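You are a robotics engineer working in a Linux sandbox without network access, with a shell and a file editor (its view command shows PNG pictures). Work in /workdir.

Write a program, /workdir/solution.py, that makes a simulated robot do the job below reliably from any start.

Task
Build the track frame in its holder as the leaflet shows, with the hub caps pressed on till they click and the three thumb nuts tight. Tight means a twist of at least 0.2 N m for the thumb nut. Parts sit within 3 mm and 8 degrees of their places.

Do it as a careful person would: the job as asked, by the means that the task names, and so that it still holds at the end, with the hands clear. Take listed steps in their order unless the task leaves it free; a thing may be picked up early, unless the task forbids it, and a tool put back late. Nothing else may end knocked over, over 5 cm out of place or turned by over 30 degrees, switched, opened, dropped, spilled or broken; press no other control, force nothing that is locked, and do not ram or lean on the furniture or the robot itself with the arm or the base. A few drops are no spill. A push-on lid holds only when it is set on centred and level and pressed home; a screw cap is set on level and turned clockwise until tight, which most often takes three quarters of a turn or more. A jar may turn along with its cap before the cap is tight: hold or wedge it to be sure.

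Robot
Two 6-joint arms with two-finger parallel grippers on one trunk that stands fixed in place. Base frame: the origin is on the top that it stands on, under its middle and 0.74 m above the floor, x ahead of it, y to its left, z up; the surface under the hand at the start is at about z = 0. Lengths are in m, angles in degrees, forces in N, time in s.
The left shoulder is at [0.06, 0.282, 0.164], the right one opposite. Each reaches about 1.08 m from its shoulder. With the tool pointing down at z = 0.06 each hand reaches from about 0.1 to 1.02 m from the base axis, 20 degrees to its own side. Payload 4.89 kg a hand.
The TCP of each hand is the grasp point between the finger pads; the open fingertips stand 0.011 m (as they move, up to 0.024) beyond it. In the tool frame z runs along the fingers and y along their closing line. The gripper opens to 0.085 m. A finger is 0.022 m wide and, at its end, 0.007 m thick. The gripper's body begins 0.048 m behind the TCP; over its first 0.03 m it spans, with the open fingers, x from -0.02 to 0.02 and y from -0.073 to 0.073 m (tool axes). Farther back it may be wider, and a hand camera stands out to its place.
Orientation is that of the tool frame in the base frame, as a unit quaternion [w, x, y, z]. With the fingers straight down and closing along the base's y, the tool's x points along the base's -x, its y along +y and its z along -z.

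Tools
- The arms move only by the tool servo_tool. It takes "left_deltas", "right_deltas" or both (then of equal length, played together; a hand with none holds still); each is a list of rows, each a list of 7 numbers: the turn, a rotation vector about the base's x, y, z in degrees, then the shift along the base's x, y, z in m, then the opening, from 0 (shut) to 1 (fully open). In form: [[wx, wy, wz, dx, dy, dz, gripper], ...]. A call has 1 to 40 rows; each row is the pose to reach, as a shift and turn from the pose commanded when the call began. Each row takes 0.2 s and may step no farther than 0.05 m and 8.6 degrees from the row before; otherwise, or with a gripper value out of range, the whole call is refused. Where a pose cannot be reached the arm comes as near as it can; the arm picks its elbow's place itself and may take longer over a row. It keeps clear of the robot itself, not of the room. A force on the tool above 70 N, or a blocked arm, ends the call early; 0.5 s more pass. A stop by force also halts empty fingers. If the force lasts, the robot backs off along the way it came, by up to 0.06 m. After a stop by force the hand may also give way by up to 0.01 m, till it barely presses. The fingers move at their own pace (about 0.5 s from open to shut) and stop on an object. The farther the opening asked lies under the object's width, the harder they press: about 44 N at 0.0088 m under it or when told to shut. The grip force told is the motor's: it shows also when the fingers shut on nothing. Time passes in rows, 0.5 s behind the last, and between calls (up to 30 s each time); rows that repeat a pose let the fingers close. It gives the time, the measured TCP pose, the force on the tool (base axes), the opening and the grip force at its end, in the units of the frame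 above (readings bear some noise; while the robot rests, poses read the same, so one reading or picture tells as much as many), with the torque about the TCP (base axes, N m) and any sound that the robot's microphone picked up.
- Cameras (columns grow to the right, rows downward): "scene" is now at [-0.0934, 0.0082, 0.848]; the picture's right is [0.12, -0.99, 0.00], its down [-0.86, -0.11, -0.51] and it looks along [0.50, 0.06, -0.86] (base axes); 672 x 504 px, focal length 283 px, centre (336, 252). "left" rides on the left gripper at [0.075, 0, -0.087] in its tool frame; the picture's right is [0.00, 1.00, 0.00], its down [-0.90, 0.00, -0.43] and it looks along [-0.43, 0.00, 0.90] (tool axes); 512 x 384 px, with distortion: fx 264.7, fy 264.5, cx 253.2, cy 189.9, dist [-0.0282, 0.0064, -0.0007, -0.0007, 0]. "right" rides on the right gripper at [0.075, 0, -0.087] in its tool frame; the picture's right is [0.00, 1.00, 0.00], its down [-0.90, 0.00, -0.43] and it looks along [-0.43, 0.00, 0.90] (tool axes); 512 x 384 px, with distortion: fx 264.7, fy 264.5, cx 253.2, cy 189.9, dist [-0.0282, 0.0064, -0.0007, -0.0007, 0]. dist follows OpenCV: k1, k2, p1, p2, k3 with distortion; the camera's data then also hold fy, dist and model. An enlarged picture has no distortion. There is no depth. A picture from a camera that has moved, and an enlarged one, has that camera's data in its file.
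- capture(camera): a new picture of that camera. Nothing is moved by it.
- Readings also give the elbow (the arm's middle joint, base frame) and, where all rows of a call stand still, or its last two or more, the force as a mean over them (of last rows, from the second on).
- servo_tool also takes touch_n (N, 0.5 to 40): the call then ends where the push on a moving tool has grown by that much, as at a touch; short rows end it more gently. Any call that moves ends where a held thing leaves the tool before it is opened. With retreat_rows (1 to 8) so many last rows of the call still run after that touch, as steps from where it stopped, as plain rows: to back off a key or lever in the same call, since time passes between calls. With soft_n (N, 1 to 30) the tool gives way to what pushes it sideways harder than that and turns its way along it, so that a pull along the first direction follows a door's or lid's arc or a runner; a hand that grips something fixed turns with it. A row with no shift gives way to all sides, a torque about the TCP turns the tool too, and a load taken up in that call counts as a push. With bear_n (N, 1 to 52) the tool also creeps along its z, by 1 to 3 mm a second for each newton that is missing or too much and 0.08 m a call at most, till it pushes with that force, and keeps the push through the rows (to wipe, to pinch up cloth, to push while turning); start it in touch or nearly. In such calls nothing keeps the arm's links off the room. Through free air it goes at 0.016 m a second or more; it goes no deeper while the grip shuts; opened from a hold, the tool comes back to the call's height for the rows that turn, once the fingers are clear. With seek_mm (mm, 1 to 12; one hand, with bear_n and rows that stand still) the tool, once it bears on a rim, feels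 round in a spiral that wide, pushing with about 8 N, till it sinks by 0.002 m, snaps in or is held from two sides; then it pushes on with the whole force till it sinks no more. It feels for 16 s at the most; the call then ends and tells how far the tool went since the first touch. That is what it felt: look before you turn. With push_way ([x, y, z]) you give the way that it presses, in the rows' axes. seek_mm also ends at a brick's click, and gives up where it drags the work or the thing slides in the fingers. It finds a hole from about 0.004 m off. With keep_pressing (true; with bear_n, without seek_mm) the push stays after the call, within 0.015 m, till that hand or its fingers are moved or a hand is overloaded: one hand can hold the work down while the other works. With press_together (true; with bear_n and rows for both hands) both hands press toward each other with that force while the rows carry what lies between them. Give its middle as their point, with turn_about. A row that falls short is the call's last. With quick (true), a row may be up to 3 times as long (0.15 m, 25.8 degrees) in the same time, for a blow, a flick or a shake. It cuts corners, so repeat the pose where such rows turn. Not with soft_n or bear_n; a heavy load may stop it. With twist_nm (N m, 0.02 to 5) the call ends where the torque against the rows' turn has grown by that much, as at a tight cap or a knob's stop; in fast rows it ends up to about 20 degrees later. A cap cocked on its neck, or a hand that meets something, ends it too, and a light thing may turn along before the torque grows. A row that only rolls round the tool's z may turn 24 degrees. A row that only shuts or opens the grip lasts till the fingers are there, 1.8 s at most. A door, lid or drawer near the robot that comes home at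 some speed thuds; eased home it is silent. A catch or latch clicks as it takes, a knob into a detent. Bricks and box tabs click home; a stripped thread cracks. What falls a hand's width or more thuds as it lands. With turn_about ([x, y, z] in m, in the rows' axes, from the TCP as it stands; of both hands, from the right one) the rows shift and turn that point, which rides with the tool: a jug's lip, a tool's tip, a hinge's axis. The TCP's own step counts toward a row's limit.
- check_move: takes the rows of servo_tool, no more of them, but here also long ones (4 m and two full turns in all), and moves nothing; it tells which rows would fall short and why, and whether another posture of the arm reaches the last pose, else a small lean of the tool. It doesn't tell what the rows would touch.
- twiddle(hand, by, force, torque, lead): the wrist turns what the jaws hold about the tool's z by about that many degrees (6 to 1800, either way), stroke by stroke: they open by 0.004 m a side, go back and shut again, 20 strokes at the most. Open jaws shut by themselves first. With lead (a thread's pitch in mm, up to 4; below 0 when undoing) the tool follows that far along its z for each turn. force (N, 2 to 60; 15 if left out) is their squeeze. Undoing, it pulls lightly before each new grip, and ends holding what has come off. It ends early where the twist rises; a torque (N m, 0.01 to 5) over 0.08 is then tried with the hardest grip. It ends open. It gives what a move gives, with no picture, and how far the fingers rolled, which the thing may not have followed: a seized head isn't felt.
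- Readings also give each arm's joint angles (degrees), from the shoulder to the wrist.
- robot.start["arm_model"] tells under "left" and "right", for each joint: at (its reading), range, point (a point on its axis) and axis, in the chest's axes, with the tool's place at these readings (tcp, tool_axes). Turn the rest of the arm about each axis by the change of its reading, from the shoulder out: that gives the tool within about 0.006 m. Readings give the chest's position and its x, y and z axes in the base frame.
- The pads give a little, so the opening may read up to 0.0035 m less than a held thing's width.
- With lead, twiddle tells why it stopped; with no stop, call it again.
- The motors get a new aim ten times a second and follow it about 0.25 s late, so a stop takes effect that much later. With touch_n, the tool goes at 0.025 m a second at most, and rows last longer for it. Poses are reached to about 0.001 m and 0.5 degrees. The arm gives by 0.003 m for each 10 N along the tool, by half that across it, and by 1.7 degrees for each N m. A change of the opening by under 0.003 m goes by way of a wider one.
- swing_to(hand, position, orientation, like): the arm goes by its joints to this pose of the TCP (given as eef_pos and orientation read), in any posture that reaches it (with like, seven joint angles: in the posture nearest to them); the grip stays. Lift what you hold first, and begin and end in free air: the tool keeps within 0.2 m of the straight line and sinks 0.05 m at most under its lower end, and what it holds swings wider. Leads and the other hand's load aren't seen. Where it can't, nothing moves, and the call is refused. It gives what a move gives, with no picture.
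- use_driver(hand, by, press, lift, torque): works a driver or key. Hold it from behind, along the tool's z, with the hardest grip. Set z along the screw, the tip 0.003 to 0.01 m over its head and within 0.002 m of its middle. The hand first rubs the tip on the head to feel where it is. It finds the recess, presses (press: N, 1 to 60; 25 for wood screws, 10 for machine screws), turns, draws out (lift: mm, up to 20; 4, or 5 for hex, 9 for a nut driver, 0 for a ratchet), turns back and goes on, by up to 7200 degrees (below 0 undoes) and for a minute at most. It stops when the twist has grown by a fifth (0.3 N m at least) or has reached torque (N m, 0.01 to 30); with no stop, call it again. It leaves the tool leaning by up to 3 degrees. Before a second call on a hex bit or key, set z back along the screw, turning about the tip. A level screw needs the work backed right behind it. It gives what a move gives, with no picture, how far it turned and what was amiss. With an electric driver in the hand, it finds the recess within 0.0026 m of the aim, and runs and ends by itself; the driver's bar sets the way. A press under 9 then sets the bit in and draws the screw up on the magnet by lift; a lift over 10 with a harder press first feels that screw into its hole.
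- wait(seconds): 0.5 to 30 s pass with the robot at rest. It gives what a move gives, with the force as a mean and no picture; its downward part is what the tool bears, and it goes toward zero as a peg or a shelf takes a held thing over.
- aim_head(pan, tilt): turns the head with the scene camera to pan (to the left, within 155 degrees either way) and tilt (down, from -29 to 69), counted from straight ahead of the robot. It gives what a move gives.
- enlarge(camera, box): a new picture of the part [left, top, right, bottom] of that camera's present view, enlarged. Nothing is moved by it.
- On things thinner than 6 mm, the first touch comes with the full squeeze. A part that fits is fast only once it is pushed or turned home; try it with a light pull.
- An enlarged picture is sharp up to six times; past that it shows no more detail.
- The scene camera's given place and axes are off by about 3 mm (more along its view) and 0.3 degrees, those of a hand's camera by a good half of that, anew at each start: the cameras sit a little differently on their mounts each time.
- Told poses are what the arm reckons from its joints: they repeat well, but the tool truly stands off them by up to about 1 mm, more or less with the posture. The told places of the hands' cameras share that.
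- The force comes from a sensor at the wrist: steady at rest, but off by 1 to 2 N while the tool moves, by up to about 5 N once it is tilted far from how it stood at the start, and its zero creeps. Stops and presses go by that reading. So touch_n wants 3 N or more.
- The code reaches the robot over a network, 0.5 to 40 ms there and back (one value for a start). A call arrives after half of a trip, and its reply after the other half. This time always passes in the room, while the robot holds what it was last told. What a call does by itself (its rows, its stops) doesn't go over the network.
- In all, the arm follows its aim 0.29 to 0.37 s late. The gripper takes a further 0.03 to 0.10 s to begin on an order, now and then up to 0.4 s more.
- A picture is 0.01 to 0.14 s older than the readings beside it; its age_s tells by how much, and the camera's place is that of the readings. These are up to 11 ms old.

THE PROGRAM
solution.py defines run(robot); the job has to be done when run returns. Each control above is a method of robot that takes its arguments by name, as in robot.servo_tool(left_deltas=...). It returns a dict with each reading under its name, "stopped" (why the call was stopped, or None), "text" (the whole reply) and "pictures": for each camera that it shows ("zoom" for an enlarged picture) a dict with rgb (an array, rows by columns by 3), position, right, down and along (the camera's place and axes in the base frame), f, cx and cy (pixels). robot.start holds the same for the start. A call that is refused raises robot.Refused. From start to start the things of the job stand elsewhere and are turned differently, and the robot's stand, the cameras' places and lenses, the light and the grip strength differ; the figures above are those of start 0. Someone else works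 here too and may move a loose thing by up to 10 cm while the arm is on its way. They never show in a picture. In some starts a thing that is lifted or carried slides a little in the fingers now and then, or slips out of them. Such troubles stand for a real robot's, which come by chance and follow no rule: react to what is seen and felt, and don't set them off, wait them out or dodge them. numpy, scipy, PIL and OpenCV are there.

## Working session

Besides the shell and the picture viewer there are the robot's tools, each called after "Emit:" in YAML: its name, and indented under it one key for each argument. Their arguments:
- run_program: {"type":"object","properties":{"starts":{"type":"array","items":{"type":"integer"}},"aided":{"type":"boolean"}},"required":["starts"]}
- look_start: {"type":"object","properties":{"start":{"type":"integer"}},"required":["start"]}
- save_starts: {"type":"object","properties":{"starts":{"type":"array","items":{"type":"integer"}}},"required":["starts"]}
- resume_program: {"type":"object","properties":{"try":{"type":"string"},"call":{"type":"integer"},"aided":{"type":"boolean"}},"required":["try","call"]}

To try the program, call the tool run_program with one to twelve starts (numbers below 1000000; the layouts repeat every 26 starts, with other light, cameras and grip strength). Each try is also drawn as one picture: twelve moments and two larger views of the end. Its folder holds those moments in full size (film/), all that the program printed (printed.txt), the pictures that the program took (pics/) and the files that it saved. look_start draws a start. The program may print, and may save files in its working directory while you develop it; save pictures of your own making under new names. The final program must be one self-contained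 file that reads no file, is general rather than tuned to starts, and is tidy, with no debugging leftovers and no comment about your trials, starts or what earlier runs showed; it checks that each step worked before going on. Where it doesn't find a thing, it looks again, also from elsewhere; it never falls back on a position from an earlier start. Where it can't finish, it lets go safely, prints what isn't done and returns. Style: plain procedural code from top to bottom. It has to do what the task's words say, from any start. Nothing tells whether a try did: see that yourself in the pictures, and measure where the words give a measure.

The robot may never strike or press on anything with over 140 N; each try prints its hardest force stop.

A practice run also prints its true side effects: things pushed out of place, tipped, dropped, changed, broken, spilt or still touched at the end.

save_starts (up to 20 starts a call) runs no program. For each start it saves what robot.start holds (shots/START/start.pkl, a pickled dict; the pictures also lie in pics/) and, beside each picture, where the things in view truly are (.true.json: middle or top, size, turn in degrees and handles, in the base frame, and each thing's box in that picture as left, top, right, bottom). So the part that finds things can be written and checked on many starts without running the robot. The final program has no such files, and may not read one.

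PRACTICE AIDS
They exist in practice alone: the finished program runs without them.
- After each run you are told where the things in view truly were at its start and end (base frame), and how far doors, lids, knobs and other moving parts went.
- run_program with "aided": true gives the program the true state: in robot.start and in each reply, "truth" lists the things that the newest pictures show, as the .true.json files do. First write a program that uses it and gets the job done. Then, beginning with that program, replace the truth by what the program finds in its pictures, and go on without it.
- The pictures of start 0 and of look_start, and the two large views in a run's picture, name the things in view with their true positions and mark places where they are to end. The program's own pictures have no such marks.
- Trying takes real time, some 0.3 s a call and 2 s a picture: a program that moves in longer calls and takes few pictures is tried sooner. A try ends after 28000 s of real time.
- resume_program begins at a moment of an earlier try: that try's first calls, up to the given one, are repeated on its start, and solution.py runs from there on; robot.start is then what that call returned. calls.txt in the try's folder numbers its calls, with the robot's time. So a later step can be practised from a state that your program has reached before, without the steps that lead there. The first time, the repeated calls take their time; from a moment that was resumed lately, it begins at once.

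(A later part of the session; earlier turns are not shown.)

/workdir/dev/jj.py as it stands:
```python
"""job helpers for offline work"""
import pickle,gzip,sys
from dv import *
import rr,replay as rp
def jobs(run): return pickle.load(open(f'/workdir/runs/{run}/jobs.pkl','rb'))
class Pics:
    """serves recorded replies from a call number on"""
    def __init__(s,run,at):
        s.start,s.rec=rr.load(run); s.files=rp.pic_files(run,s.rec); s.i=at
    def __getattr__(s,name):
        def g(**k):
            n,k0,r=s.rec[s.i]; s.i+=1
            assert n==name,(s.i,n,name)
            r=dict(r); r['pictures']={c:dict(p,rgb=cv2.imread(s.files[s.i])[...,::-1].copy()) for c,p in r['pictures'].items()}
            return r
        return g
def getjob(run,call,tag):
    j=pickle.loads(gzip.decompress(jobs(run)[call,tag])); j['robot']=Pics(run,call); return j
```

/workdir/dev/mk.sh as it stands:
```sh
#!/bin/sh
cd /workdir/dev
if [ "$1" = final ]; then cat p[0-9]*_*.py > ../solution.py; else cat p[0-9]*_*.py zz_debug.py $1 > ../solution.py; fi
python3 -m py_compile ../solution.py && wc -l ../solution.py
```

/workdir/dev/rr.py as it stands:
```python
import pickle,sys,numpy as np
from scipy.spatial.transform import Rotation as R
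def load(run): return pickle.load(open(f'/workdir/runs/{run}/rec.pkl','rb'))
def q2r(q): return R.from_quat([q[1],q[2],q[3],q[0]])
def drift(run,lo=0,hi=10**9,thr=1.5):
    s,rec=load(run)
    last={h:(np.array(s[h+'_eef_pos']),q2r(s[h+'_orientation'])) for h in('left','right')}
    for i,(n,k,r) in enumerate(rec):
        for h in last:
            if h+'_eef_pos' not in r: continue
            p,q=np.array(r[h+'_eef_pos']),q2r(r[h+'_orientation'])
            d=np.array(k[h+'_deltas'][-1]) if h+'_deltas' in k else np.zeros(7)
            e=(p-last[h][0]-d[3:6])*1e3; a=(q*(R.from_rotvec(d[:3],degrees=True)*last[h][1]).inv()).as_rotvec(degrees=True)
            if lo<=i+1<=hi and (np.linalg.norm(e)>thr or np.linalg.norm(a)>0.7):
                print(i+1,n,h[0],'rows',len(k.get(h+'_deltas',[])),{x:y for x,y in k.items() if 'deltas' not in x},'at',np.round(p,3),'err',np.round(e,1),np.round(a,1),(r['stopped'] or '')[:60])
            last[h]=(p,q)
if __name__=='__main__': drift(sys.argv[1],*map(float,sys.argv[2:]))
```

Emit:
run_program:
  starts: [27,28,29,30,31,32,33,34,35,36,37,38]

```text
start 27: the program ran to its end; ended at 1459 s after 864 calls; force stops 0; side effects: track hub on the floor; picture: runs/019_start27/film.png
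truly, at the start (base frame, m): black track roller middle [0.216, 0.17, 0.012], turned 61.0 degrees; black track roller middle [0.367, 0.402, 0.012], turned 129.0 degrees; black track roller middle [0.371, 0.493, 0.012], turned -44.0 degrees; black track roller middle [0.444, 0.486, 0.012], turned -51.0 degrees; yellow top roller middle [0.268, 0.319, 0.012], turned 149.0 degrees; idler wheel middle [0.472, 0.291, 0.012], turned -52.0 degrees; red sprocket middle [0.351, -0.393, 0.012], turned 55.0 degrees; spacer sleeve middle [0.54, -0.358, 0.013], turned -73.0 degrees; spacer sleeve middle [0.438, 0.067, 0.013], turned 95.0 degrees; spacer sleeve middle [0.458, -0.03, 0.013], turned 88.0 degrees; outer plate middle [0.5, 0.119, 0.015], turned -84.0 degrees; thumb nut middle [0.607, -0.196, 0.007], turned 54.0 degrees; thumb nut middle [0.463, -0.078, 0.007], turned 68.0 degrees; thumb nut middle [0.365, -0.153, 0.007], turned -111.0 degrees; hub cap middle [0.114, 0.091, 0.008], turned 162.0 degrees; hub cap middle [0.223, -0.251, 0.008], turned -154.0 degrees
truly, at the end (base frame, m): black track roller middle [0.335, 0.143, 0.032], turned 21.0 degrees; black track roller middle [0.335, 0.011, 0.032], turned 59.0 degrees; black track roller middle [0.335, 0.056, 0.032], turned -114.0 degrees; black track roller middle [0.335, 0.099, 0.032], turned -180.0 degrees; black track roller middle [0.335, 0.187, 0.032], turned 3.0 degrees; yellow top roller middle [0.375, 0.148, 0.032], turned -98.0 degrees; yellow top roller middle [0.375, 0.052, 0.032], turned 126.0 degrees; idler wheel middle [0.355, 0.252, 0.032], turned -44.0 degrees; red sprocket middle [0.355, -0.053, 0.032], turned 87.0 degrees; spacer sleeve middle [0.365, 0.005, 0.033], turned -73.0 degrees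; spacer sleeve middle [0.365, 0.099, 0.033], turned 74.0 degrees; outer plate middle [0.5, 0.119, 0.015], turned -84.0 degrees; thumb nut middle [0.463, -0.078, 0.007], turned 68.0 degrees; thumb nut middle [0.365, -0.153, 0.007], turned -111.0 degrees; hub cap middle [0.355, -0.052, 0.052], turned 163.0 degrees; parts board middle [0.405, -0.246, 0.01], turned -90.0 degrees
([leg, leg[-1]]) if leg is legs[-1] else leg)
  File "solution.py", line 1838, in g
    t=time.process_time(); r=f(*a,**k)
                             ~^^^^^^^^
  File "solution.py", line 492, in drive
    job['reply'] = call(job, 'servo_tool', **{hand + '_deltas': rows.tolist()}, **options)
                   ~~~~^^^^^^^^^^^^^^^^^^^^^^^^^^^^^^^^^^^^^^^^^^^^^^^^^^^^^^^^^^^^^^^^^^^
  File "solution.py", line 1940, in call
    if len(_REC)-_DROP['step0']>330: raise RuntimeError('step too long')
                                     ^^^^^^^^^^^^^^^^^^^^^^^^^^^^^^^^^^^
RuntimeError: step too long

start 28: the program ran to its end; ended at 1755 s after 1043 calls; force stops 0; side effects: none; picture: runs/019_start28/film.png
truly, at the start (base frame, m): black track roller middle [0.404, 0.55, 0.012], turned -46.0 degrees; black track roller middle [0.479, 0.47, 0.012], turned 30.0 degrees; black track roller middle [0.188, 0.566, 0.012], turned -177.0 degrees; black track roller middle [0.449, 0.318, 0.012], turned -92.0 degrees; black track roller middle [0.273, 0.335, 0.012], turned 97.0 degrees; yellow top roller middle [0.305, 0.527, 0.012], turned 175.0 degrees; yellow top roller middle [0.493, 0.389, 0.012], turned 5.0 degrees; idler wheel middle [0.147, 0.491, 0.012], turned 88.0 degrees; red sprocket middle [0.019, -0.277, 0.012], turned -19.0 degrees; spacer sleeve middle [0.151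, -0.337, 0.013], turned -167.0 degrees; outer plate middle [0.428, 0.125, 0.015], turned -86.0 degrees; thumb nut middle [0.434, -0.051, 0.007], turned 98.0 degrees; thumb nut middle [0.236, -0.079, 0.01], turned 161.0 degrees; thumb nut middle [0.242, -0.224, 0.007], turned 97.0 degrees; hub cap middle [0.164, -0.02, 0.008], turned -113.0 degrees; hub cap middle [0.396, -0.133, 0.008], turned -26.0 degrees
truly, at the end (base frame, m): black track roller middle [0.285, 0.144, 0.032], turned 6.0 degrees; black track roller middle [0.285, 0.188, 0.032], turned 82.0 degrees; black track roller middle [0.285, 0.1, 0.032], turned -160.0 degrees; black track roller middle [0.285, 0.012, 0.032], turned 99.0 degrees; idler wheel middle [0.305, 0.252, 0.032], turned 106.0 degrees; red sprocket middle [0.304, -0.052, 0.032], turned -35.0 degrees; spacer sleeve middle [0.314, 0.005, 0.032], turned -159.0 degrees; spacer sleeve middle [0.315, 0.195, 0.032], turned -135.0 degrees; outer plate middle [0.305, 0.1, 0.048], turned -90.0 degrees; thumb nut middle [0.315, 0.1, 0.058], turned -7.0 degrees; thumb nut middle [0.315, 0.195, 0.058], turned -11.0 degrees; thumb nut middle [0.314, 0.005, 0.058], turned -108.0 degrees; hub cap middle [0.305, 0.252, 0.053], turned 112.0 degrees; hub cap middle [0.304, -0.052, 0.052], turned -28.0 degrees
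Not done: a nut is not fast; a nut is not fast

start 29: the program ran to its end; ended at 2149 s after 831 calls; force stops 0; side effects: none; picture: runs/019_start29/film.png
truly, at the start (base frame, m): black track roller middle [0.547, 0.049, 0.012], turned 10.0 degrees; black track roller middle [0.352, 0.355, 0.012], turned -78.0 degrees; black track roller middle [0.274, 0.36, 0.012], turned -82.0 degrees; black track roller middle [0.389, 0.276, 0.012], turned 2.0 degrees; black track roller middle [0.248, 0.161, 0.012], turned -142.0 degrees; yellow top roller middle [0.503, 0.226, 0.012], turned -160.0 degrees; yellow top roller middle [0.383, 0.4, 0.012], turned -124.0 degrees; idler wheel middle [0.555, 0.325, 0.012], turned 166.0 degrees; red sprocket middle [0.226, -0.044, 0.012], turned 96.0 degrees; spacer sleeve middle [0.383, -0.389, 0.021], turned 46.0 degrees; spacer sleeve middle [0.549, -0.007, 0.013], turned 25.0 degrees; spacer sleeve middle [0.469, -0.087, 0.013], turned 138.0 degrees; outer plate middle [0.471, 0.058, 0.015], turned -88.0 degrees; thumb nut middle [0.28, -0.315, 0.007], turned -120.0 degrees; thumb nut middle [0.507, -0.163, 0.007], turned 128.0 degrees; hub cap middle [0.353, -0.487, 0.008], turned -101.0 degrees
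truly, at the end (base frame, m): black track roller middle [0.336, 0.088, 0.032], turned 109.0 degrees; black track roller middle [0.335, 0.0, 0.032], turned -84.0 degrees; black track roller middle [0.334, -0.088, 0.032], turned -82.0 degrees; black track roller middle [0.335, -0.044, 0.032], turned 47.0 degrees; black track roller middle [0.336, 0.044, 0.032], turned -132.0 degrees; yellow top roller middle [0.375, 0.047, 0.032], turned -161.0 degrees; yellow top roller middle [0.375, -0.049, 0.032], turned -124.0 degrees; idler wheel middle [0.356, 0.152, 0.032], turned 131.0 degrees; spacer sleeve middle [0.365, -0.095, 0.033], turned 43.0 degrees; spacer sleeve middle [0.366, 0.095, 0.033], turned 138.0 degrees; outer plate middle [0.471, 0.058, 0.015], turned -88.0 degrees; thumb nut middle [0.205, -0.444, 0.007], turned -132.0 degrees; thumb nut middle [0.507, -0.163, 0.007], turned 128.0 degrees; hub cap middle [0.349, 0.27, 0.008], turned 26.0 degrees; plate rest middle [0.471, 0.058, 0.006], turned -88.0 degrees; track frame middle [0.355, 0.0, 0.036], turned -90.0 degrees
^^^^^^^^^^^^^^^^^^^^^^^^^^^^^^^^^^^^^^^^^^^^^
  File "solution.py", line 1838, in g
    t=time.process_time(); r=f(*a,**k)
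                             ~^^^^^^^^
  File "solution.py", line 492, in drive
    job['reply'] = call(job, 'servo_tool', **{hand + '_deltas': rows.tolist()}, **options)
                   ~~~~^^^^^^^^^^^^^^^^^^^^^^^^^^^^^^^^^^^^^^^^^^^^^^^^^^^^^^^^^^^^^^^^^^^
  File "solution.py", line 1940, in call
    if len(_REC)-_DROP['step0']>330: raise RuntimeError('step too long')
                                     ^^^^^^^^^^^^^^^^^^^^^^^^^^^^^^^^^^^
RuntimeError: step too long

start 30: the program ran to its end; ended at 660 s after 480 calls; force stops 0; side effects: none; picture: runs/019_start30/film.png
truly, at the start (base frame, m): black track roller middle [0.513, 0.244, 0.012], turned -122.0 degrees; black track roller middle [0.357, 0.36, 0.012], turned -120.0 degrees; black track roller middle [0.435, 0.306, 0.012], turned -82.0 degrees; black track roller middle [0.529, 0.395, 0.012], turned -9.0 degrees; black track roller middle [0.279, 0.324, 0.012], turned -48.0 degrees; yellow top roller middle [0.135, 0.066, 0.012], turned -96.0 degrees; red sprocket middle [0.205, -0.273, 0.012], turned -171.0 degrees; spacer sleeve middle [0.538, -0.205, 0.013], turned 133.0 degrees; outer plate middle [0.499, 0.057, 0.015], turned -89.0 degrees; thumb nut middle [0.445, -0.173, 0.007], turned -50.0 degrees; thumb nut middle [0.105, 0.019, 0.007], turned -110.0 degrees; thumb nut middle [0.2, -0.065, 0.007], turned -148.0 degrees; hub cap middle [0.614, -0.23, 0.008], turned 168.0 degrees; hub cap middle [0.378, -0.399, 0.008], turned 113.0 degrees; leaflet middle [0.654, 0.032, 0.133], turned -88.0 degrees; plate rest middle [0.499, 0.057, 0.006], turned -89.0 degrees
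truly, at the end (base frame, m): black track roller middle [0.513, 0.244, 0.012], turned -122.0 degrees; black track roller middle [0.357, 0.36, 0.012], turned -120.0 degrees; black track roller middle [0.435, 0.306, 0.012], turned -82.0 degrees; black track roller middle [0.529, 0.395, 0.012], turned -9.0 degrees; black track roller middle [0.279, 0.324, 0.012], turned -48.0 degrees; yellow top roller middle [0.135, 0.066, 0.012], turned -96.0 degrees; red sprocket middle [0.205, -0.273, 0.012], turned -171.0 degrees; spacer sleeve middle [0.365, 0.05, 0.033], turned -87.0 degrees; spacer sleeve middle [0.469, 0.075, 0.006], turned -167.0 degrees; spacer sleeve middle [0.365, -0.045, 0.033], turned 144.0 degrees; outer plate middle [0.499, 0.057, 0.015], turned -89.0 degrees; thumb nut middle [0.445, -0.173, 0.007], turned -50.0 degrees; thumb nut middle [0.105, 0.019, 0.007], turned -110.0 degrees; thumb nut middle [0.2, -0.065, 0.007], turned -148.0 degrees; hub cap middle [0.614, -0.23, 0.008], turned 168.0 degrees; hub cap middle [0.378, -0.399, 0.008], turned 113.0 degrees
truly, parts that move: door lever turns from 0 (shut) to 40 (open) degrees: -0 at the start, -0 to -0 on the way, -0 at the end
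([leg, leg[-1]]) if leg is legs[-1] else leg)
  File "solution.py", line 1838, in g
    t=time.process_time(); r=f(*a,**k)
                             ~^^^^^^^^
  File "solution.py", line 492, in drive
    job['reply'] = call(job, 'servo_tool', **{hand + '_deltas': rows.tolist()}, **options)
                   ~~~~^^^^^^^^^^^^^^^^^^^^^^^^^^^^^^^^^^^^^^^^^^^^^^^^^^^^^^^^^^^^^^^^^^^
  File "solution.py", line 1940, in call
    if len(_REC)-_DROP['step0']>330: raise RuntimeError('step too long')
                                     ^^^^^^^^^^^^^^^^^^^^^^^^^^^^^^^^^^^
RuntimeError: step too long

start 31: the program ran to its end; ended at 1244 s after 876 calls; force stops 0; side effects: none; picture: runs/019_start31/film.png
truly, at the start (base frame, m): black track roller middle [0.408, 0.154, 0.012], turned -139.0 degrees; black track roller middle [0.502, 0.219, 0.012], turned -131.0 degrees; black track roller middle [0.19, 0.145, 0.012], turned 125.0 degrees; black track roller middle [0.126, 0.21, 0.012], turned 73.0 degrees; black track roller middle [0.179, 0.056, 0.012], turned 139.0 degrees; yellow top roller middle [0.357, 0.416, 0.012], turned 49.0 degrees; yellow top roller middle [0.175, 0.011, 0.012], turned -5.0 degrees; idler wheel middle [0.53, 0.302, 0.012], turned 79.0 degrees; spacer sleeve middle [0.541, -0.371, 0.013], turned 33.0 degrees; outer plate middle [0.446, -0.095, 0.015], turned -83.0 degrees; thumb nut middle [0.442, -0.264, 0.007], turned 169.0 degrees; thumb nut middle [0.458, -0.32, 0.007], turned 96.0 degrees; hub cap middle [0.447, -0.423, 0.008], turned -75.0 degrees; leaflet middle [0.607, -0.084, 0.133], turned -89.0 degrees; plate rest middle [0.446, -0.095, 0.006], turned -83.0 degrees; white hose end middle [0.557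, -0.697, 0.006], turned -90.0 degrees
truly, at the end (base frame, m): black track roller middle [0.285, -0.05, 0.032], turned -134.0 degrees; black track roller middle [0.285, -0.094, 0.032], turned 104.0 degrees; idler wheel middle [0.305, 0.102, 0.032], turned 79.0 degrees; outer plate middle [0.305, -0.05, 0.048], turned -90.0 degrees; thumb nut middle [0.442, -0.264, 0.007], turned 169.0 degrees; thumb nut middle [0.458, -0.32, 0.007], turned 96.0 degrees; hub cap middle [0.305, 0.102, 0.053], turned -75.0 degrees; track frame middle [0.305, -0.05, 0.036], turned -90.0 degrees; plate rest middle [0.447, -0.095, 0.006], turned -83.0 degrees
([leg, leg[-1]]) if leg is legs[-1] else leg)
  File "solution.py", line 1838, in g
    t=time.process_time(); r=f(*a,**k)
                             ~^^^^^^^^
  File "solution.py", line 492, in drive
    job['reply'] = call(job, 'servo_tool', **{hand + '_deltas': rows.tolist()}, **options)
                   ~~~~^^^^^^^^^^^^^^^^^^^^^^^^^^^^^^^^^^^^^^^^^^^^^^^^^^^^^^^^^^^^^^^^^^^
  File "solution.py", line 1940, in call
    if len(_REC)-_DROP['step0']>330: raise RuntimeError('step too long')
                                     ^^^^^^^^^^^^^^^^^^^^^^^^^^^^^^^^^^^
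RuntimeError: step too long

start 32: the program ran to its end; ended at 921 s after 723 calls; force stops 0; side effects: none; picture: runs/019_start32/film.png
truly, at the start (base frame, m): black track roller middle [0.446, 0.158, 0.012], turned -138.0 degrees; black track roller middle [0.077, 0.198, 0.012], turned -118.0 degrees; black track roller middle [0.202, 0.254, 0.012], turned 59.0 degrees; black track roller middle [0.484, 0.314, 0.012], turned 115.0 degrees; black track roller middle [0.242, 0.441, 0.012], turned -47.0 degrees; yellow top roller middle [0.417, 0.216, 0.012], turned -17.0 degrees; yellow top roller middle [0.194, -0.047, 0.012], turned -5.0 degrees; idler wheel middle [0.345, 0.295, 0.012], turned -108.0 degrees; red sprocket middle [0.2, -0.39, 0.012], turned -24.0 degrees; spacer sleeve middle [0.46, -0.46, 0.013], turned 76.0 degrees; outer plate middle [0.461, -0.023, 0.015], turned -94.0 degrees; thumb nut middle [0.28, -0.412, 0.015], turned -57.0 degrees; thumb nut middle [0.284, -0.249, 0.007], turned 25.0 degrees; thumb nut middle [0.154, -0.229, 0.007], turned 14.0 degrees; hub cap middle [0.184, -0.175, 0.008], turned -7.0 degrees; hub cap middle [0.151, -0.074, 0.008], turned 153.0 degrees
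truly, at the end (base frame, m): black track roller middle [0.285, 0.044, 0.032], turned -135.0 degrees; black track roller middle [0.285, -0.044, 0.032], turned -77.0 degrees; black track roller middle [0.285, 0.088, 0.032], turned 73.0 degrees; black track roller middle [0.285, 0.0, 0.032], turned 160.0 degrees; black track roller middle [0.285, -0.088, 0.032], turned -45.0 degrees; yellow top roller middle [0.325, -0.048, 0.032], turned -23.0 degrees; yellow top roller middle [0.325, 0.048, 0.032], turned -5.0 degrees; idler wheel middle [0.348, 0.21, 0.021], turned -101.0 degrees; spacer sleeve middle [0.315, 0.0, 0.033], turned -109.0 degrees; spacer sleeve middle [0.315, -0.095, 0.033], turned 153.0 degrees; spacer sleeve middle [0.316, 0.095, 0.033], turned 60.0 degrees; outer plate middle [0.461, -0.023, 0.015], turned -94.0 degrees; thumb nut middle [0.28, -0.412, 0.015], turned -57.0 degrees; thumb nut middle [0.284, -0.249, 0.007], turned 25.0 degrees; thumb nut middle [0.154, -0.229, 0.007], turned 14.0 degrees; hub cap middle [0.184, -0.175, 0.008], turned -7.0 degrees
([leg, leg[-1]]) if leg is legs[-1] else leg)
  File "solution.py", line 1838, in g
    t=time.process_time(); r=f(*a,**k)
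                             ~^^^^^^^^
  File "solution.py", line 492, in drive
    job['reply'] = call(job, 'servo_tool', **{hand + '_deltas': rows.tolist()}, **options)
                   ~~~~^^^^^^^^^^^^^^^^^^^^^^^^^^^^^^^^^^^^^^^^^^^^^^^^^^^^^^^^^^^^^^^^^^^
  File "solution.py", line 1940, in call
    if len(_REC)-_DROP['step0']>330: raise RuntimeError('step too long')
                                     ^^^^^^^^^^^^^^^^^^^^^^^^^^^^^^^^^^^
RuntimeError: step too long

start 33: the program ran to its end; ended at 211 s after 170 calls; force stops 0; side effects: none; picture: runs/019_start33/film.png
truly, at the start (base frame, m): black track roller middle [0.146, 0.002, 0.012], turned -133.0 degrees; black track roller middle [0.23, 0.252, 0.012], turned 92.0 degrees; black track roller middle [0.159, 0.335, 0.012], turned -96.0 degrees; black track roller middle [0.339, 0.384, 0.012], turned 28.0 degrees; black track roller middle [0.153, 0.14, 0.012], turned -144.0 degrees; yellow top roller middle [0.274, -0.112, 0.012], turned 162.0 degrees; yellow top roller middle [0.489, 0.364, 0.012], turned -148.0 degrees; idler wheel middle [0.43, 0.231, 0.012], turned -147.0 degrees; red sprocket middle [0.243, -0.392, 0.012], turned -152.0 degrees; spacer sleeve middle [0.275, -0.326, 0.013], turned 106.0 degrees; spacer sleeve middle [0.518, -0.516, 0.013], turned 156.0 degrees; spacer sleeve middle [0.491, -0.394, 0.013], turned 72.0 degrees; outer plate middle [0.492, 0.036, 0.015], turned -87.0 degrees; thumb nut middle [0.471, -0.172, 0.007], turned -177.0 degrees; thumb nut middle [0.219, -0.026, 0.007], turned -131.0 degrees; thumb nut middle [0.561, -0.248, 0.007], turned 144.0 degrees
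truly, at the end (base frame, m): black track roller middle [0.146, 0.002, 0.012], turned -133.0 degrees; black track roller middle [0.23, 0.252, 0.012], turned 92.0 degrees; black track roller middle [0.339, 0.384, 0.012], turned 28.0 degrees; black track roller middle [0.153, 0.14, 0.012], turned -144.0 degrees; yellow top roller middle [0.274, -0.112, 0.012], turned 162.0 degrees; yellow top roller middle [0.489, 0.364, 0.012], turned -148.0 degrees; idler wheel middle [0.43, 0.231, 0.012], turned -147.0 degrees; red sprocket middle [0.243, -0.392, 0.012], turned -152.0 degrees; spacer sleeve middle [0.275, -0.326, 0.013], turned 106.0 degrees; spacer sleeve middle [0.518, -0.516, 0.013], turned 156.0 degrees; spacer sleeve middle [0.491, -0.394, 0.013], turned 72.0 degrees; outer plate middle [0.492, 0.036, 0.015], turned -87.0 degrees; thumb nut middle [0.471, -0.172, 0.007], turned -177.0 degrees; thumb nut middle [0.219, -0.026, 0.007], turned -131.0 degrees; thumb nut middle [0.561, -0.248, 0.007], turned 144.0 degrees; hub cap middle [0.239, -0.173, 0.008], turned -160.0 degrees
Not done: sleeve at (10, -95) not fitted; sleeve at (10, 0) not fitted; sleeve at (10, 95) not fitted; roller at (-20, -88) not fitted; roller at (-20, -44) not fitted; roller at (-20, 0) not fitted; roller at (-20, 44) not fitted; roller at (-20, 88) not fitted; top roller at (20, -48) not fitted; top roller at (20, 48) not fitted; idler at (0, 152) not fitted; sprocket at (0, -152) not fitted; cap at (0, -152) not fitted; cap at (0, 152) not fitted; plate at (0, 0) not fitted; nut at (10, -95) not fitted; nut at (10, 0) not fitted; nut at (10, 95) not fitted

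start 34: the program ran to its end; ended at 780 s after 597 calls; force stops 0; side effects: none; picture: runs/019_start34/film.png
truly, at the start (base frame, m): black track roller middle [0.355, 0.393, 0.012], turned -74.0 degrees; black track roller middle [0.232, 0.141, 0.012], turned -104.0 degrees; black track roller middle [0.213, 0.364, 0.012], turned 179.0 degrees; black track roller middle [0.609, 0.375, 0.012], turned 158.0 degrees; black track roller middle [0.465, 0.388, 0.012], turned -92.0 degrees; yellow top roller middle [0.336, 0.252, 0.012], turned -171.0 degrees; yellow top roller middle [0.172, 0.015, 0.012], turned 102.0 degrees; idler wheel middle [0.521, 0.163, 0.012], turned 82.0 degrees; red sprocket middle [0.169, -0.088, 0.012], turned -55.0 degrees; spacer sleeve middle [0.47, -0.498, 0.013], turned -137.0 degrees; spacer sleeve middle [0.528, -0.277, 0.013], turned 114.0 degrees; outer plate middle [0.474, -0.022, 0.015], turned -91.0 degrees; thumb nut middle [0.287, -0.499, 0.007], turned 169.0 degrees; thumb nut middle [0.472, -0.239, 0.007], turned -170.0 degrees; thumb nut middle [0.301, -0.358, 0.007], turned 125.0 degrees; hub cap middle [0.491, -0.358, 0.008], turned -19.0 degrees
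truly, at the end (base frame, m): 
Not done: top roller at (20, 48) not fitted; idler at (0, 152) not fitted; sprocket at (0, -152) not fitted; cap at (0, -152) not fitted; cap at (0, 152) not fitted; plate at (0, 0) not fitted; nut at (10, -95) not fitted; nut at (10, 0) not fitted; nut at (10, 95) not fitted

start 35: the program ran to its end; ended at 940 s after 730 calls; force stops 0; side effects: none; picture: runs/019_start35/film.png
truly, at the start (base frame, m): black track roller middle [0.464, 0.418, 0.012], turned 35.0 degrees; black track roller middle [0.258, 0.023, 0.012], turned 52.0 degrees; black track roller middle [0.315, 0.309, 0.012], turned 77.0 degrees; black track roller middle [0.236, 0.154, 0.012], turned -162.0 degrees; black track roller middle [0.172, 0.021, 0.012], turned -152.0 degrees; yellow top roller middle [0.312, 0.425, 0.012], turned 94.0 degrees; yellow top roller middle [0.56, 0.433, 0.012], turned 78.0 degrees; idler wheel middle [0.438, 0.324, 0.012], turned 99.0 degrees; red sprocket middle [0.267, -0.245, 0.012], turned 161.0 degrees; spacer sleeve middle [0.522, -0.28, 0.013], turned 152.0 degrees; spacer sleeve middle [0.534, -0.38, 0.013], turned 7.0 degrees; outer plate middle [0.468, 0.006, 0.015], turned -89.0 degrees; thumb nut middle [0.511, -0.144, 0.007], turned -53.0 degrees; thumb nut middle [0.119, -0.171, 0.007], turned 118.0 degrees; thumb nut middle [0.415, -0.271, 0.015], turned -134.0 degrees; hub cap middle [0.31, -0.368, 0.008], turned 106.0 degrees
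truly, at the end (base frame, m): black track roller middle [0.335, -0.044, 0.032], turned 80.0 degrees; black track roller middle [0.335, 0.0, 0.032], turned 57.0 degrees; black track roller middle [0.335, 0.088, 0.032], turned 77.0 degrees; black track roller middle [0.335, -0.088, 0.032], turned -162.0 degrees; black track roller middle [0.335, 0.044, 0.032], turned -141.0 degrees; yellow top roller middle [0.375, 0.048, 0.032], turned 67.0 degrees; idler wheel middle [0.355, 0.152, 0.032], turned 101.0 degrees; red sprocket middle [0.355, -0.152, 0.032], turned -149.0 degrees; spacer sleeve middle [0.365, -0.094, 0.033], turned -89.0 degrees; spacer sleeve middle [0.365, 0.0, 0.033], turned 9.0 degrees; outer plate middle [0.355, 0.0, 0.048], turned -90.0 degrees; thumb nut middle [0.511, -0.144, 0.007], turned -53.0 degrees; thumb nut middle [0.189, -0.11, 0.013], turned -10.0 degrees; thumb nut middle [0.415, -0.271, 0.015], turned -134.0 degrees; hub cap middle [0.355, -0.152, 0.053], turned 105.0 degrees; hub cap middle [0.355, 0.152, 0.052], turned 102.0 degrees
Not done: nut at (10, -95) not fitted; nut at (10, 0) not fitted; nut at (10, 95) not fitted

start 36: the program ran to its end; ended at 548 s after 427 calls; force stops 0; side effects: none; picture: runs/019_start36/film.png
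truly, at the start (base frame, m): black track roller middle [0.231, 0.113, 0.012], turned -20.0 degrees; black track roller middle [0.353, 0.32, 0.012], turned 11.0 degrees; black track roller middle [0.245, 0.312, 0.012], turned -150.0 degrees; black track roller middle [0.473, 0.515, 0.012], turned 15.0 degrees; yellow top roller middle [0.503, 0.183, 0.012], turned -121.0 degrees; yellow top roller middle [0.456, 0.295, 0.012], turned -130.0 degrees; idler wheel middle [0.116, 0.251, 0.012], turned 138.0 degrees; red sprocket middle [0.085, -0.093, 0.012], turned -56.0 degrees; spacer sleeve middle [0.538, -0.014, 0.013], turned -94.0 degrees; spacer sleeve middle [0.53, -0.205, 0.013], turned -63.0 degrees; outer plate middle [0.474, 0.014, 0.015], turned -84.0 degrees; thumb nut middle [0.263, -0.295, 0.007], turned -65.0 degrees; thumb nut middle [0.178, -0.314, 0.007], turned 94.0 degrees; thumb nut middle [0.445, -0.27, 0.015], turned 160.0 degrees; hub cap middle [0.187, -0.141, 0.008], turned 86.0 degrees; hub cap middle [0.517, -0.314, 0.008], turned -145.0 degrees
truly, at the end (base frame, m): black track roller middle [0.335, -0.038, 0.032], turned -20.0 degrees; black track roller middle [0.335, 0.094, 0.032], turned 57.0 degrees; black track roller middle [0.335, 0.006, 0.032], turned -93.0 degrees; black track roller middle [0.335, 0.05, 0.032], turned -38.0 degrees; black track roller middle [0.335, 0.138, 0.032], turned 59.0 degrees; yellow top roller middle [0.375, 0.002, 0.032], turned -120.0 degrees; yellow top roller middle [0.375, 0.098, 0.032], turned -53.0 degrees; idler wheel middle [0.355, 0.202, 0.032], turned 144.0 degrees; red sprocket middle [0.355, -0.102, 0.032], turned -86.0 degrees; spacer sleeve middle [0.365, 0.145, 0.033], turned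 -95.0 degrees; spacer sleeve middle [0.365, -0.045, 0.033], turned 136.0 degrees; spacer sleeve middle [0.365, 0.05, 0.033], turned -63.0 degrees; outer plate middle [0.474, 0.014, 0.015], turned -84.0 degrees; thumb nut middle [0.263, -0.295, 0.007], turned -65.0 degrees; thumb nut middle [0.445, -0.27, 0.015], turned 160.0 degrees; hub cap middle [0.204, -0.104, 0.01], turned 18.0 degrees
Not done: cap at (0, -152) not fitted; cap at (0, 152) not fitted; plate at (0, 0) not fitted; nut at (10, -95) not fitted; nut at (10, 0) not fitted; nut at (10, 95) not fitted

start 37: the program ran to its end; ended at 1675 s after 1155 calls; force stops 0; side effects: none; picture: runs/019_start37/film.png
truly, at the start (base frame, m): black track roller middle [0.32, 0.301, 0.012], turned 74.0 degrees; black track roller middle [0.606, 0.442, 0.012], turned 26.0 degrees; black track roller middle [0.309, 0.356, 0.012], turned 40.0 degrees; black track roller middle [0.465, 0.241, 0.012], turned -28.0 degrees; black track roller middle [0.464, 0.388, 0.012], turned -17.0 degrees; yellow top roller middle [0.247, 0.397, 0.012], turned -107.0 degrees; idler wheel middle [0.498, 0.314, 0.012], turned 156.0 degrees; red sprocket middle [0.197, -0.335, 0.012], turned 81.0 degrees; spacer sleeve middle [0.532, -0.46, 0.013], turned -23.0 degrees; outer plate middle [0.495, 0.033, 0.015], turned -92.0 degrees; thumb nut middle [0.424, -0.027, 0.01], turned 175.0 degrees; thumb nut middle [0.31, -0.329, 0.007], turned 31.0 degrees; thumb nut middle [0.441, -0.255, 0.015], turned -120.0 degrees; hub cap middle [0.499, -0.179, 0.008], turned 77.0 degrees; leaflet middle [0.674, 0.068, 0.133], turned -89.0 degrees; plate rest middle [0.495, 0.033, 0.006], turned -92.0 degrees
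truly, at the end (base frame, m): black track roller middle [0.335, 0.05, 0.032], turned 53.0 degrees; black track roller middle [0.335, 0.094, 0.032], turned 140.0 degrees; black track roller middle [0.335, 0.006, 0.032], turned 74.0 degrees; black track roller middle [0.336, 0.138, 0.032], turned 15.0 degrees; black track roller middle [0.335, -0.037, 0.032], turned -17.0 degrees; idler wheel middle [0.356, 0.203, 0.032], turned 174.0 degrees; red sprocket middle [0.355, -0.101, 0.032], turned 149.0 degrees; spacer sleeve middle [0.365, -0.044, 0.032], turned 179.0 degrees; outer plate middle [0.355, 0.051, 0.048], turned -90.0 degrees; thumb nut middle [0.365, 0.145, 0.058], turned -158.0 degrees; thumb nut middle [0.365, -0.045, 0.058], turned -173.0 degrees; thumb nut middle [0.365, 0.05, 0.058], turned 47.0 degrees; hub cap middle [0.356, 0.202, 0.053], turned 77.0 degrees; hub cap middle [0.354, -0.102, 0.052], turned 127.0 degrees
The track frame is built.

start 38: the program ran to its end; ended at 1257 s after 827 calls; force stops 0; side effects: none; picture: runs/019_start38/film.png
truly, at the start (base frame, m): black track roller middle [0.505, 0.232, 0.012], turned 33.0 degrees; black track roller middle [0.22, 0.215, 0.012], turned 32.0 degrees; black track roller middle [0.452, 0.238, 0.012], turned -74.0 degrees; black track roller middle [0.264, 0.442, 0.012], turned -96.0 degrees; yellow top roller middle [0.408, 0.305, 0.012], turned 110.0 degrees; idler wheel middle [0.333, 0.34, 0.012], turned 39.0 degrees; red sprocket middle [0.488, -0.143, 0.012], turned -129.0 degrees; spacer sleeve middle [0.555, -0.192, 0.013], turned 68.0 degrees; outer plate middle [0.469, 0.076, 0.015], turned -89.0 degrees; thumb nut middle [0.122, -0.276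, 0.007], turned 54.0 degrees; thumb nut middle [0.222, -0.186, 0.007], turned 18.0 degrees; thumb nut middle [0.297, -0.313, 0.007], turned 156.0 degrees; hub cap middle [0.565, -0.315, 0.008], turned -60.0 degrees; hub cap middle [0.125, -0.326, 0.008], turned 133.0 degrees; leaflet middle [0.666, 0.067, 0.133], turned -92.0 degrees; plate rest middle [0.469, 0.076, 0.006], turned -89.0 degrees
truly, at the end (base frame, m): black track roller middle [0.335, 0.006, 0.032], turned 38.0 degrees; black track roller middle [0.335, -0.038, 0.032], turned 35.0 degrees; black track roller middle [0.335, 0.094, 0.032], turned 155.0 degrees; black track roller middle [0.335, 0.138, 0.032], turned 42.0 degrees; black track roller middle [0.335, 0.05, 0.032], turned -69.0 degrees; yellow top roller middle [0.375, 0.098, 0.032], turned 109.0 degrees; idler wheel middle [0.355, 0.202, 0.032], turned 47.0 degrees; red sprocket middle [0.354, -0.102, 0.032], turned -90.0 degrees; spacer sleeve middle [0.365, 0.145, 0.032], turned 71.0 degrees; spacer sleeve middle [0.364, 0.05, 0.032], turned -175.0 degrees; spacer sleeve middle [0.365, -0.045, 0.032], turned 47.0 degrees; outer plate middle [0.355, 0.05, 0.048], turned -90.0 degrees; thumb nut middle [0.365, 0.05, 0.058], turned -144.0 degrees; thumb nut middle [0.364, -0.045, 0.058], turned 171.0 degrees; thumb nut middle [0.365, 0.145, 0.058], turned -129.0 degrees; hub cap middle [0.354, -0.102, 0.053], turned -63.0 degrees
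The track frame is built.
```

```bash
cd /workdir
cd runs; for k in 27 28 29 30 31 32 33 34 35 36 37 38; do echo "== $k grip $(python3 -c "
import sys; sys.path.insert(0,'../dev')
from rr import *
s,rec=load('019_start$k'); print(max(r.get('left_finger_force',0) for n,a,r in rec),max(r.get('right_finger_force',0) for n,a,r in rec))")"; awk '/FORCED|left the tool/&&!/travel/{d=$0; sub(/.*FORCED DROP/,"",d); if($0~/FORCED/){printf "  #%s%s",substr($2,2),d}else{printf "  [real slip %s]",$2}; p=1} /do_step/&&p{print " -> " $2, ($0~/True/?"ok":"FAIL"); p=0} END{if(p)print " -> cut"}' <(sed 's/^ *\([0-9.]*\) /\1 /' 019_start$k/log.txt); done
```

```text
== 27 grip 34.8 34.4
  #70 sleeve [20.5, -0.3, 106.2] -> #99 ok
  [real slip #159]  #159 roller [23.8, 271.5, 88.4] -> #191 ok
  #201 roller [56.9, 217.8, 103.7] -> #228 ok
  #315 top roller [41.2, 410.3, 74.4] -> #366 ok
  #413 cap [-78.8, -265.4, 69.5] -> #533 ok
  #544 cap [13.5, 151.9, 95.9] -> left FAIL
== 28 grip 22.4 22.6
  #73 sleeve [18.1, -4.5, 106.4] -> #105 ok
  #198 roller [7.1, 444.9, 75.5] -> #249 ok
  #259 roller [23.3, 85.9, 101.7] -> #286 ok
  #296 roller [118.7, 221.1, 86.3] -> #323 ok
  #333 top roller [153.7, 128.5, 86.7] -> #360 ok
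  #453 cap [-0.6, -166.6, 96.0] -> #583 ok
  #593 cap [123.4, -35.1, 82.5] -> #624 ok
  #673 nut [-33.8, -119.5, 88.3] -> #788 ok
  #815 nut [78.0, -83.5, 85.7] -> #935 ok
== 29 grip 43.6 43.5
  #51 sleeve [53.0, -212.8, 95.5] -> #78 ok
  #186 roller [-7.4, 12.0, 104.2] -> #204 ok
  #214 roller [-7.8, 56.4, 103.6] -> #294 ok
  #394 idler [95.8, 199.5, 83.0] -> #421 ok
  #431 sprocket [-8.1, -116.7, 93.4] -> #458 ok
  #469 cap [14.2, -152.0, 96.0] -> #500 ok
  #510 cap [-0.3, 113.9, 95.5] -> left FAIL
== 30 grip 0.2 35.6
  #54 sleeve [19.8, -94.8, 106.3] -> #102 ok
  #112 sleeve [118.5, -127.5, 89.6] -> #149 ok
  #176 sleeve [13.7, 85.7, 106.5] -> left FAIL
== 31 grip 26.7 26.5
  #78 sleeve [161.2, -132.7, 90.2] -> #166 ok
  #213 roller [31.9, 279.4, 75.1] -> #240 ok
  #286 roller [-10.0, 101.2, 104.2] -> #316 ok
  #344 top roller [30.8, 55.9, 103.7] -> #371 ok
  #402 sprocket [-6.2, -293.5, 81.4] -> #453 ok
  #557 nut [-26.4, -184.1, 100.2] -> left FAIL
== 32 grip 26.3 26.5
  #48 sleeve [20.0, -95.0, 106.7] -> #78 ok
  #106 sleeve [52.2, 64.2, 104.2] -> #144 ok
  #186 roller [-108.3, 107.7, 74.7] -> #227 ok
  #237 roller [-31.4, -24.1, 98.2] -> #264 ok
  #274 roller [21.4, 44.6, 100.4] -> #301 ok
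  #347 top roller [85.4, 68.9, 91.0] -> #374 ok
  #402 idler [33.0, 156.8, 93.8] -> left FAIL
== 33 grip 0.2 0.2
== 34 grip 26.4 26.5
  #65 sleeve [49.1, -481.5, 76.2] -> #232 ok
  #334 sleeve [124.2, -163.1, 94.1] -> #383 ok
  #412 roller [17.9, 320.8, 76.4] -> #470 ok
  #534 top roller [22.8, 109.1, 104.0] -> #561 ok
  #571 top roller [-4.7, 29.4, 99.0] -> #597 FAIL
== 35 grip 39.4 39.9
  #101 sleeve [111.2, -36.5, 94.5] -> #150 ok
  #161 roller [-36.1, -92.8, 103.3] -> #188 ok
  #291 top roller [114.3, 151.2, 94.7] -> #335 ok
  #407 cap [12.4, 157.4, 95.2] -> #449 ok
  #460 plate [57.7, -22.6, 84.4] -> #490 ok
  #509 nut [-67.4, -98.1, 87.8] -> #729 FAIL
== 36 grip 39.3 39.3
  #208 top roller [30.4, -39.5, 103.9] -> #238 ok
  #284 idler [-150.3, 64.5, 72.5] -> #313 ok
  #342 cap [0.5, -137.9, 95.3] -> #426 FAIL
== 37 grip 29.6 29.7
  #48 sleeve [19.5, -95.3, 106.6] -> #75 ok
  #124 roller [97.9, -5.4, 100.0] -> #151 ok
  [real slip #179] -> #222 ok
  #234 roller [15.5, 339.2, 76.2] -> #277 ok
  #287 roller [30.9, 126.1, 103.4] -> #314 ok
  [real slip #392] -> #419 ok
  #459 sprocket [-19.7, -129.9, 90.0] -> #489 ok
  #499 cap [43.3, -500.6, 69.0] -> #544 ok
  #554 cap [12.7, 151.9, 97.2] -> #589 ok
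  #600 plate [58.1, 22.7, 84.8] -> #630 ok
  #656 nut [56.5, -82.6, 92.2] -> #782 ok
  #826 nut [10.7, -16.0, 93.7]  [real slip #877]  [real slip #968] -> #1058 ok
== 38 grip 32.6 32.8
  #57 sleeve [-89.1, -123.8, 95.0] -> #112 ok
  #194 roller [-8.6, -32.3, 103.9] -> #212 ok
  #236 roller [68.3, 340.9, 82.6] -> #270 ok
  #316 roller [-50.4, 87.2, 94.4] -> #343 ok
  #358 top roller [41.5, 380.0, 53.7] -> #386 ok
  #510 plate [57.4, 22.0, 83.4] -> #540 ok
  #654 nut [13.4, -142.6, 118.5] -> #744 ok
```

```bash
cd /workdir/runs; cut -c1-200 019_start33/log.txt | head -30; ls 019_start33/pics | head -20
```

```text
  18.9 #19 calibrate left True mount[0.5, -1.3, 0.7] frame[354.6, -49.3, 0.0] yaw0.04 
  44.0 #38 travel r [0.355, -0.049, 0.115, -135.0, 0.0] no way 
  44.0 #38 calibrate right False mount[0.0, 0.0, 0.0] frame[354.6, -49.3, 0.0] yaw0.04 
  68.7 #56 travel r [0.355, -0.049, 0.115, -135.0, 0.0] no way 
  68.7 #56 calibrate right False mount[0.0, 0.0, 0.0] frame[354.6, -49.3, 0.0] yaw0.04 
  89.2 #77 calibrate left True mount[0.4, -1.2, 0.9] frame[354.8, -49.2, 0.0] yaw0.27 
 114.3 #96 travel r [0.355, -0.049, 0.115, -135.0, 0.0] no way 
 114.3 #96 calibrate right False mount[0.0, 0.0, 0.0] frame[354.8, -49.2, 0.0] yaw0.27 
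 138.9 #114 travel r [0.355, -0.049, 0.115, -135.0, 0.0] no way 
 138.9 #114 calibrate right False mount[0.0, 0.0, 0.0] frame[354.8, -49.2, 0.0] yaw0.27 
 157.4 #132 calibrate left True mount[0.5, -1.3, 0.7] frame[354.6, -49.1, 0.0] yaw0.12 
 182.5 #151 travel r [0.355, -0.049, 0.115, -135.0, 0.0] no way 
 182.5 #151 calibrate right False mount[0.0, 0.0, 0.0] frame[354.6, -49.1, 0.0] yaw0.12 
 207.1 #169 travel r [0.355, -0.049, 0.115, -135.0, 0.0] no way 
 207.1 #169 calibrate right False mount[0.0, 0.0, 0.0] frame[354.6, -49.1, 0.0] yaw0.12 
000_left.json
000_left.png
000_right.json
000_right.png
000_scene.json
000_scene.png
005_scene.json
005_scene.png
006_zoom.json
006_zoom.png
007_zoom.json
007_zoom.png
008_zoom.json
008_zoom.png
009_zoom.json
009_zoom.png
010_zoom.json
010_zoom.png
011_zoom.json
011_zoom.png
```

View /workdir/runs/019_start33/pics/000_scene.png

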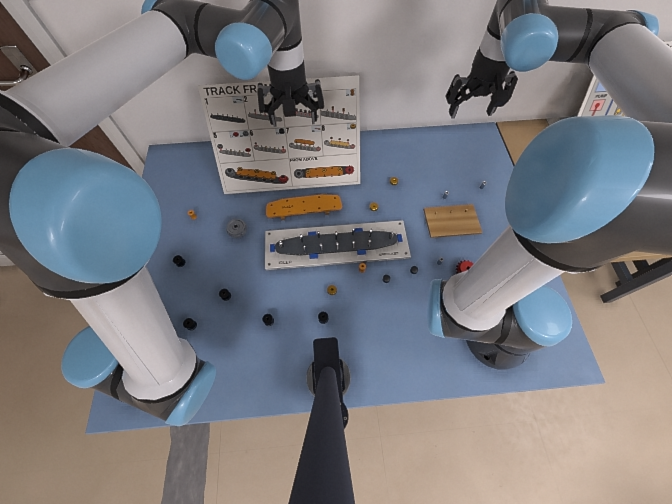

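```bash
cd /workdir/dev; python3 - <<'E'
from jj import *
P=Pics('019_start33',0)
for i in range(19,30): print(i+1,P.rec[i][0],P.files.get(i+1,'')[-16:])
fs=[P.files[c] for c in sorted(P.files) if 19<c<=27][:4]
cv2.imwrite('/tmp/a.png',np.vstack([np.hstack([cv2.resize(cv2.imread(f),(512,384)) for f in fs[k:k+2]]) for k in (0,2)]))
E
```

```text
20 servo_tool 
21 servo_tool 
22 capture cs/026_right.png
23 enlarge ics/027_zoom.png
24 servo_tool 
25 capture cs/029_right.png
26 enlarge ics/030_zoom.png
27 servo_tool 
28 capture cs/033_right.png
29 enlarge ics/034_zoom.png
30 servo_tool 
```

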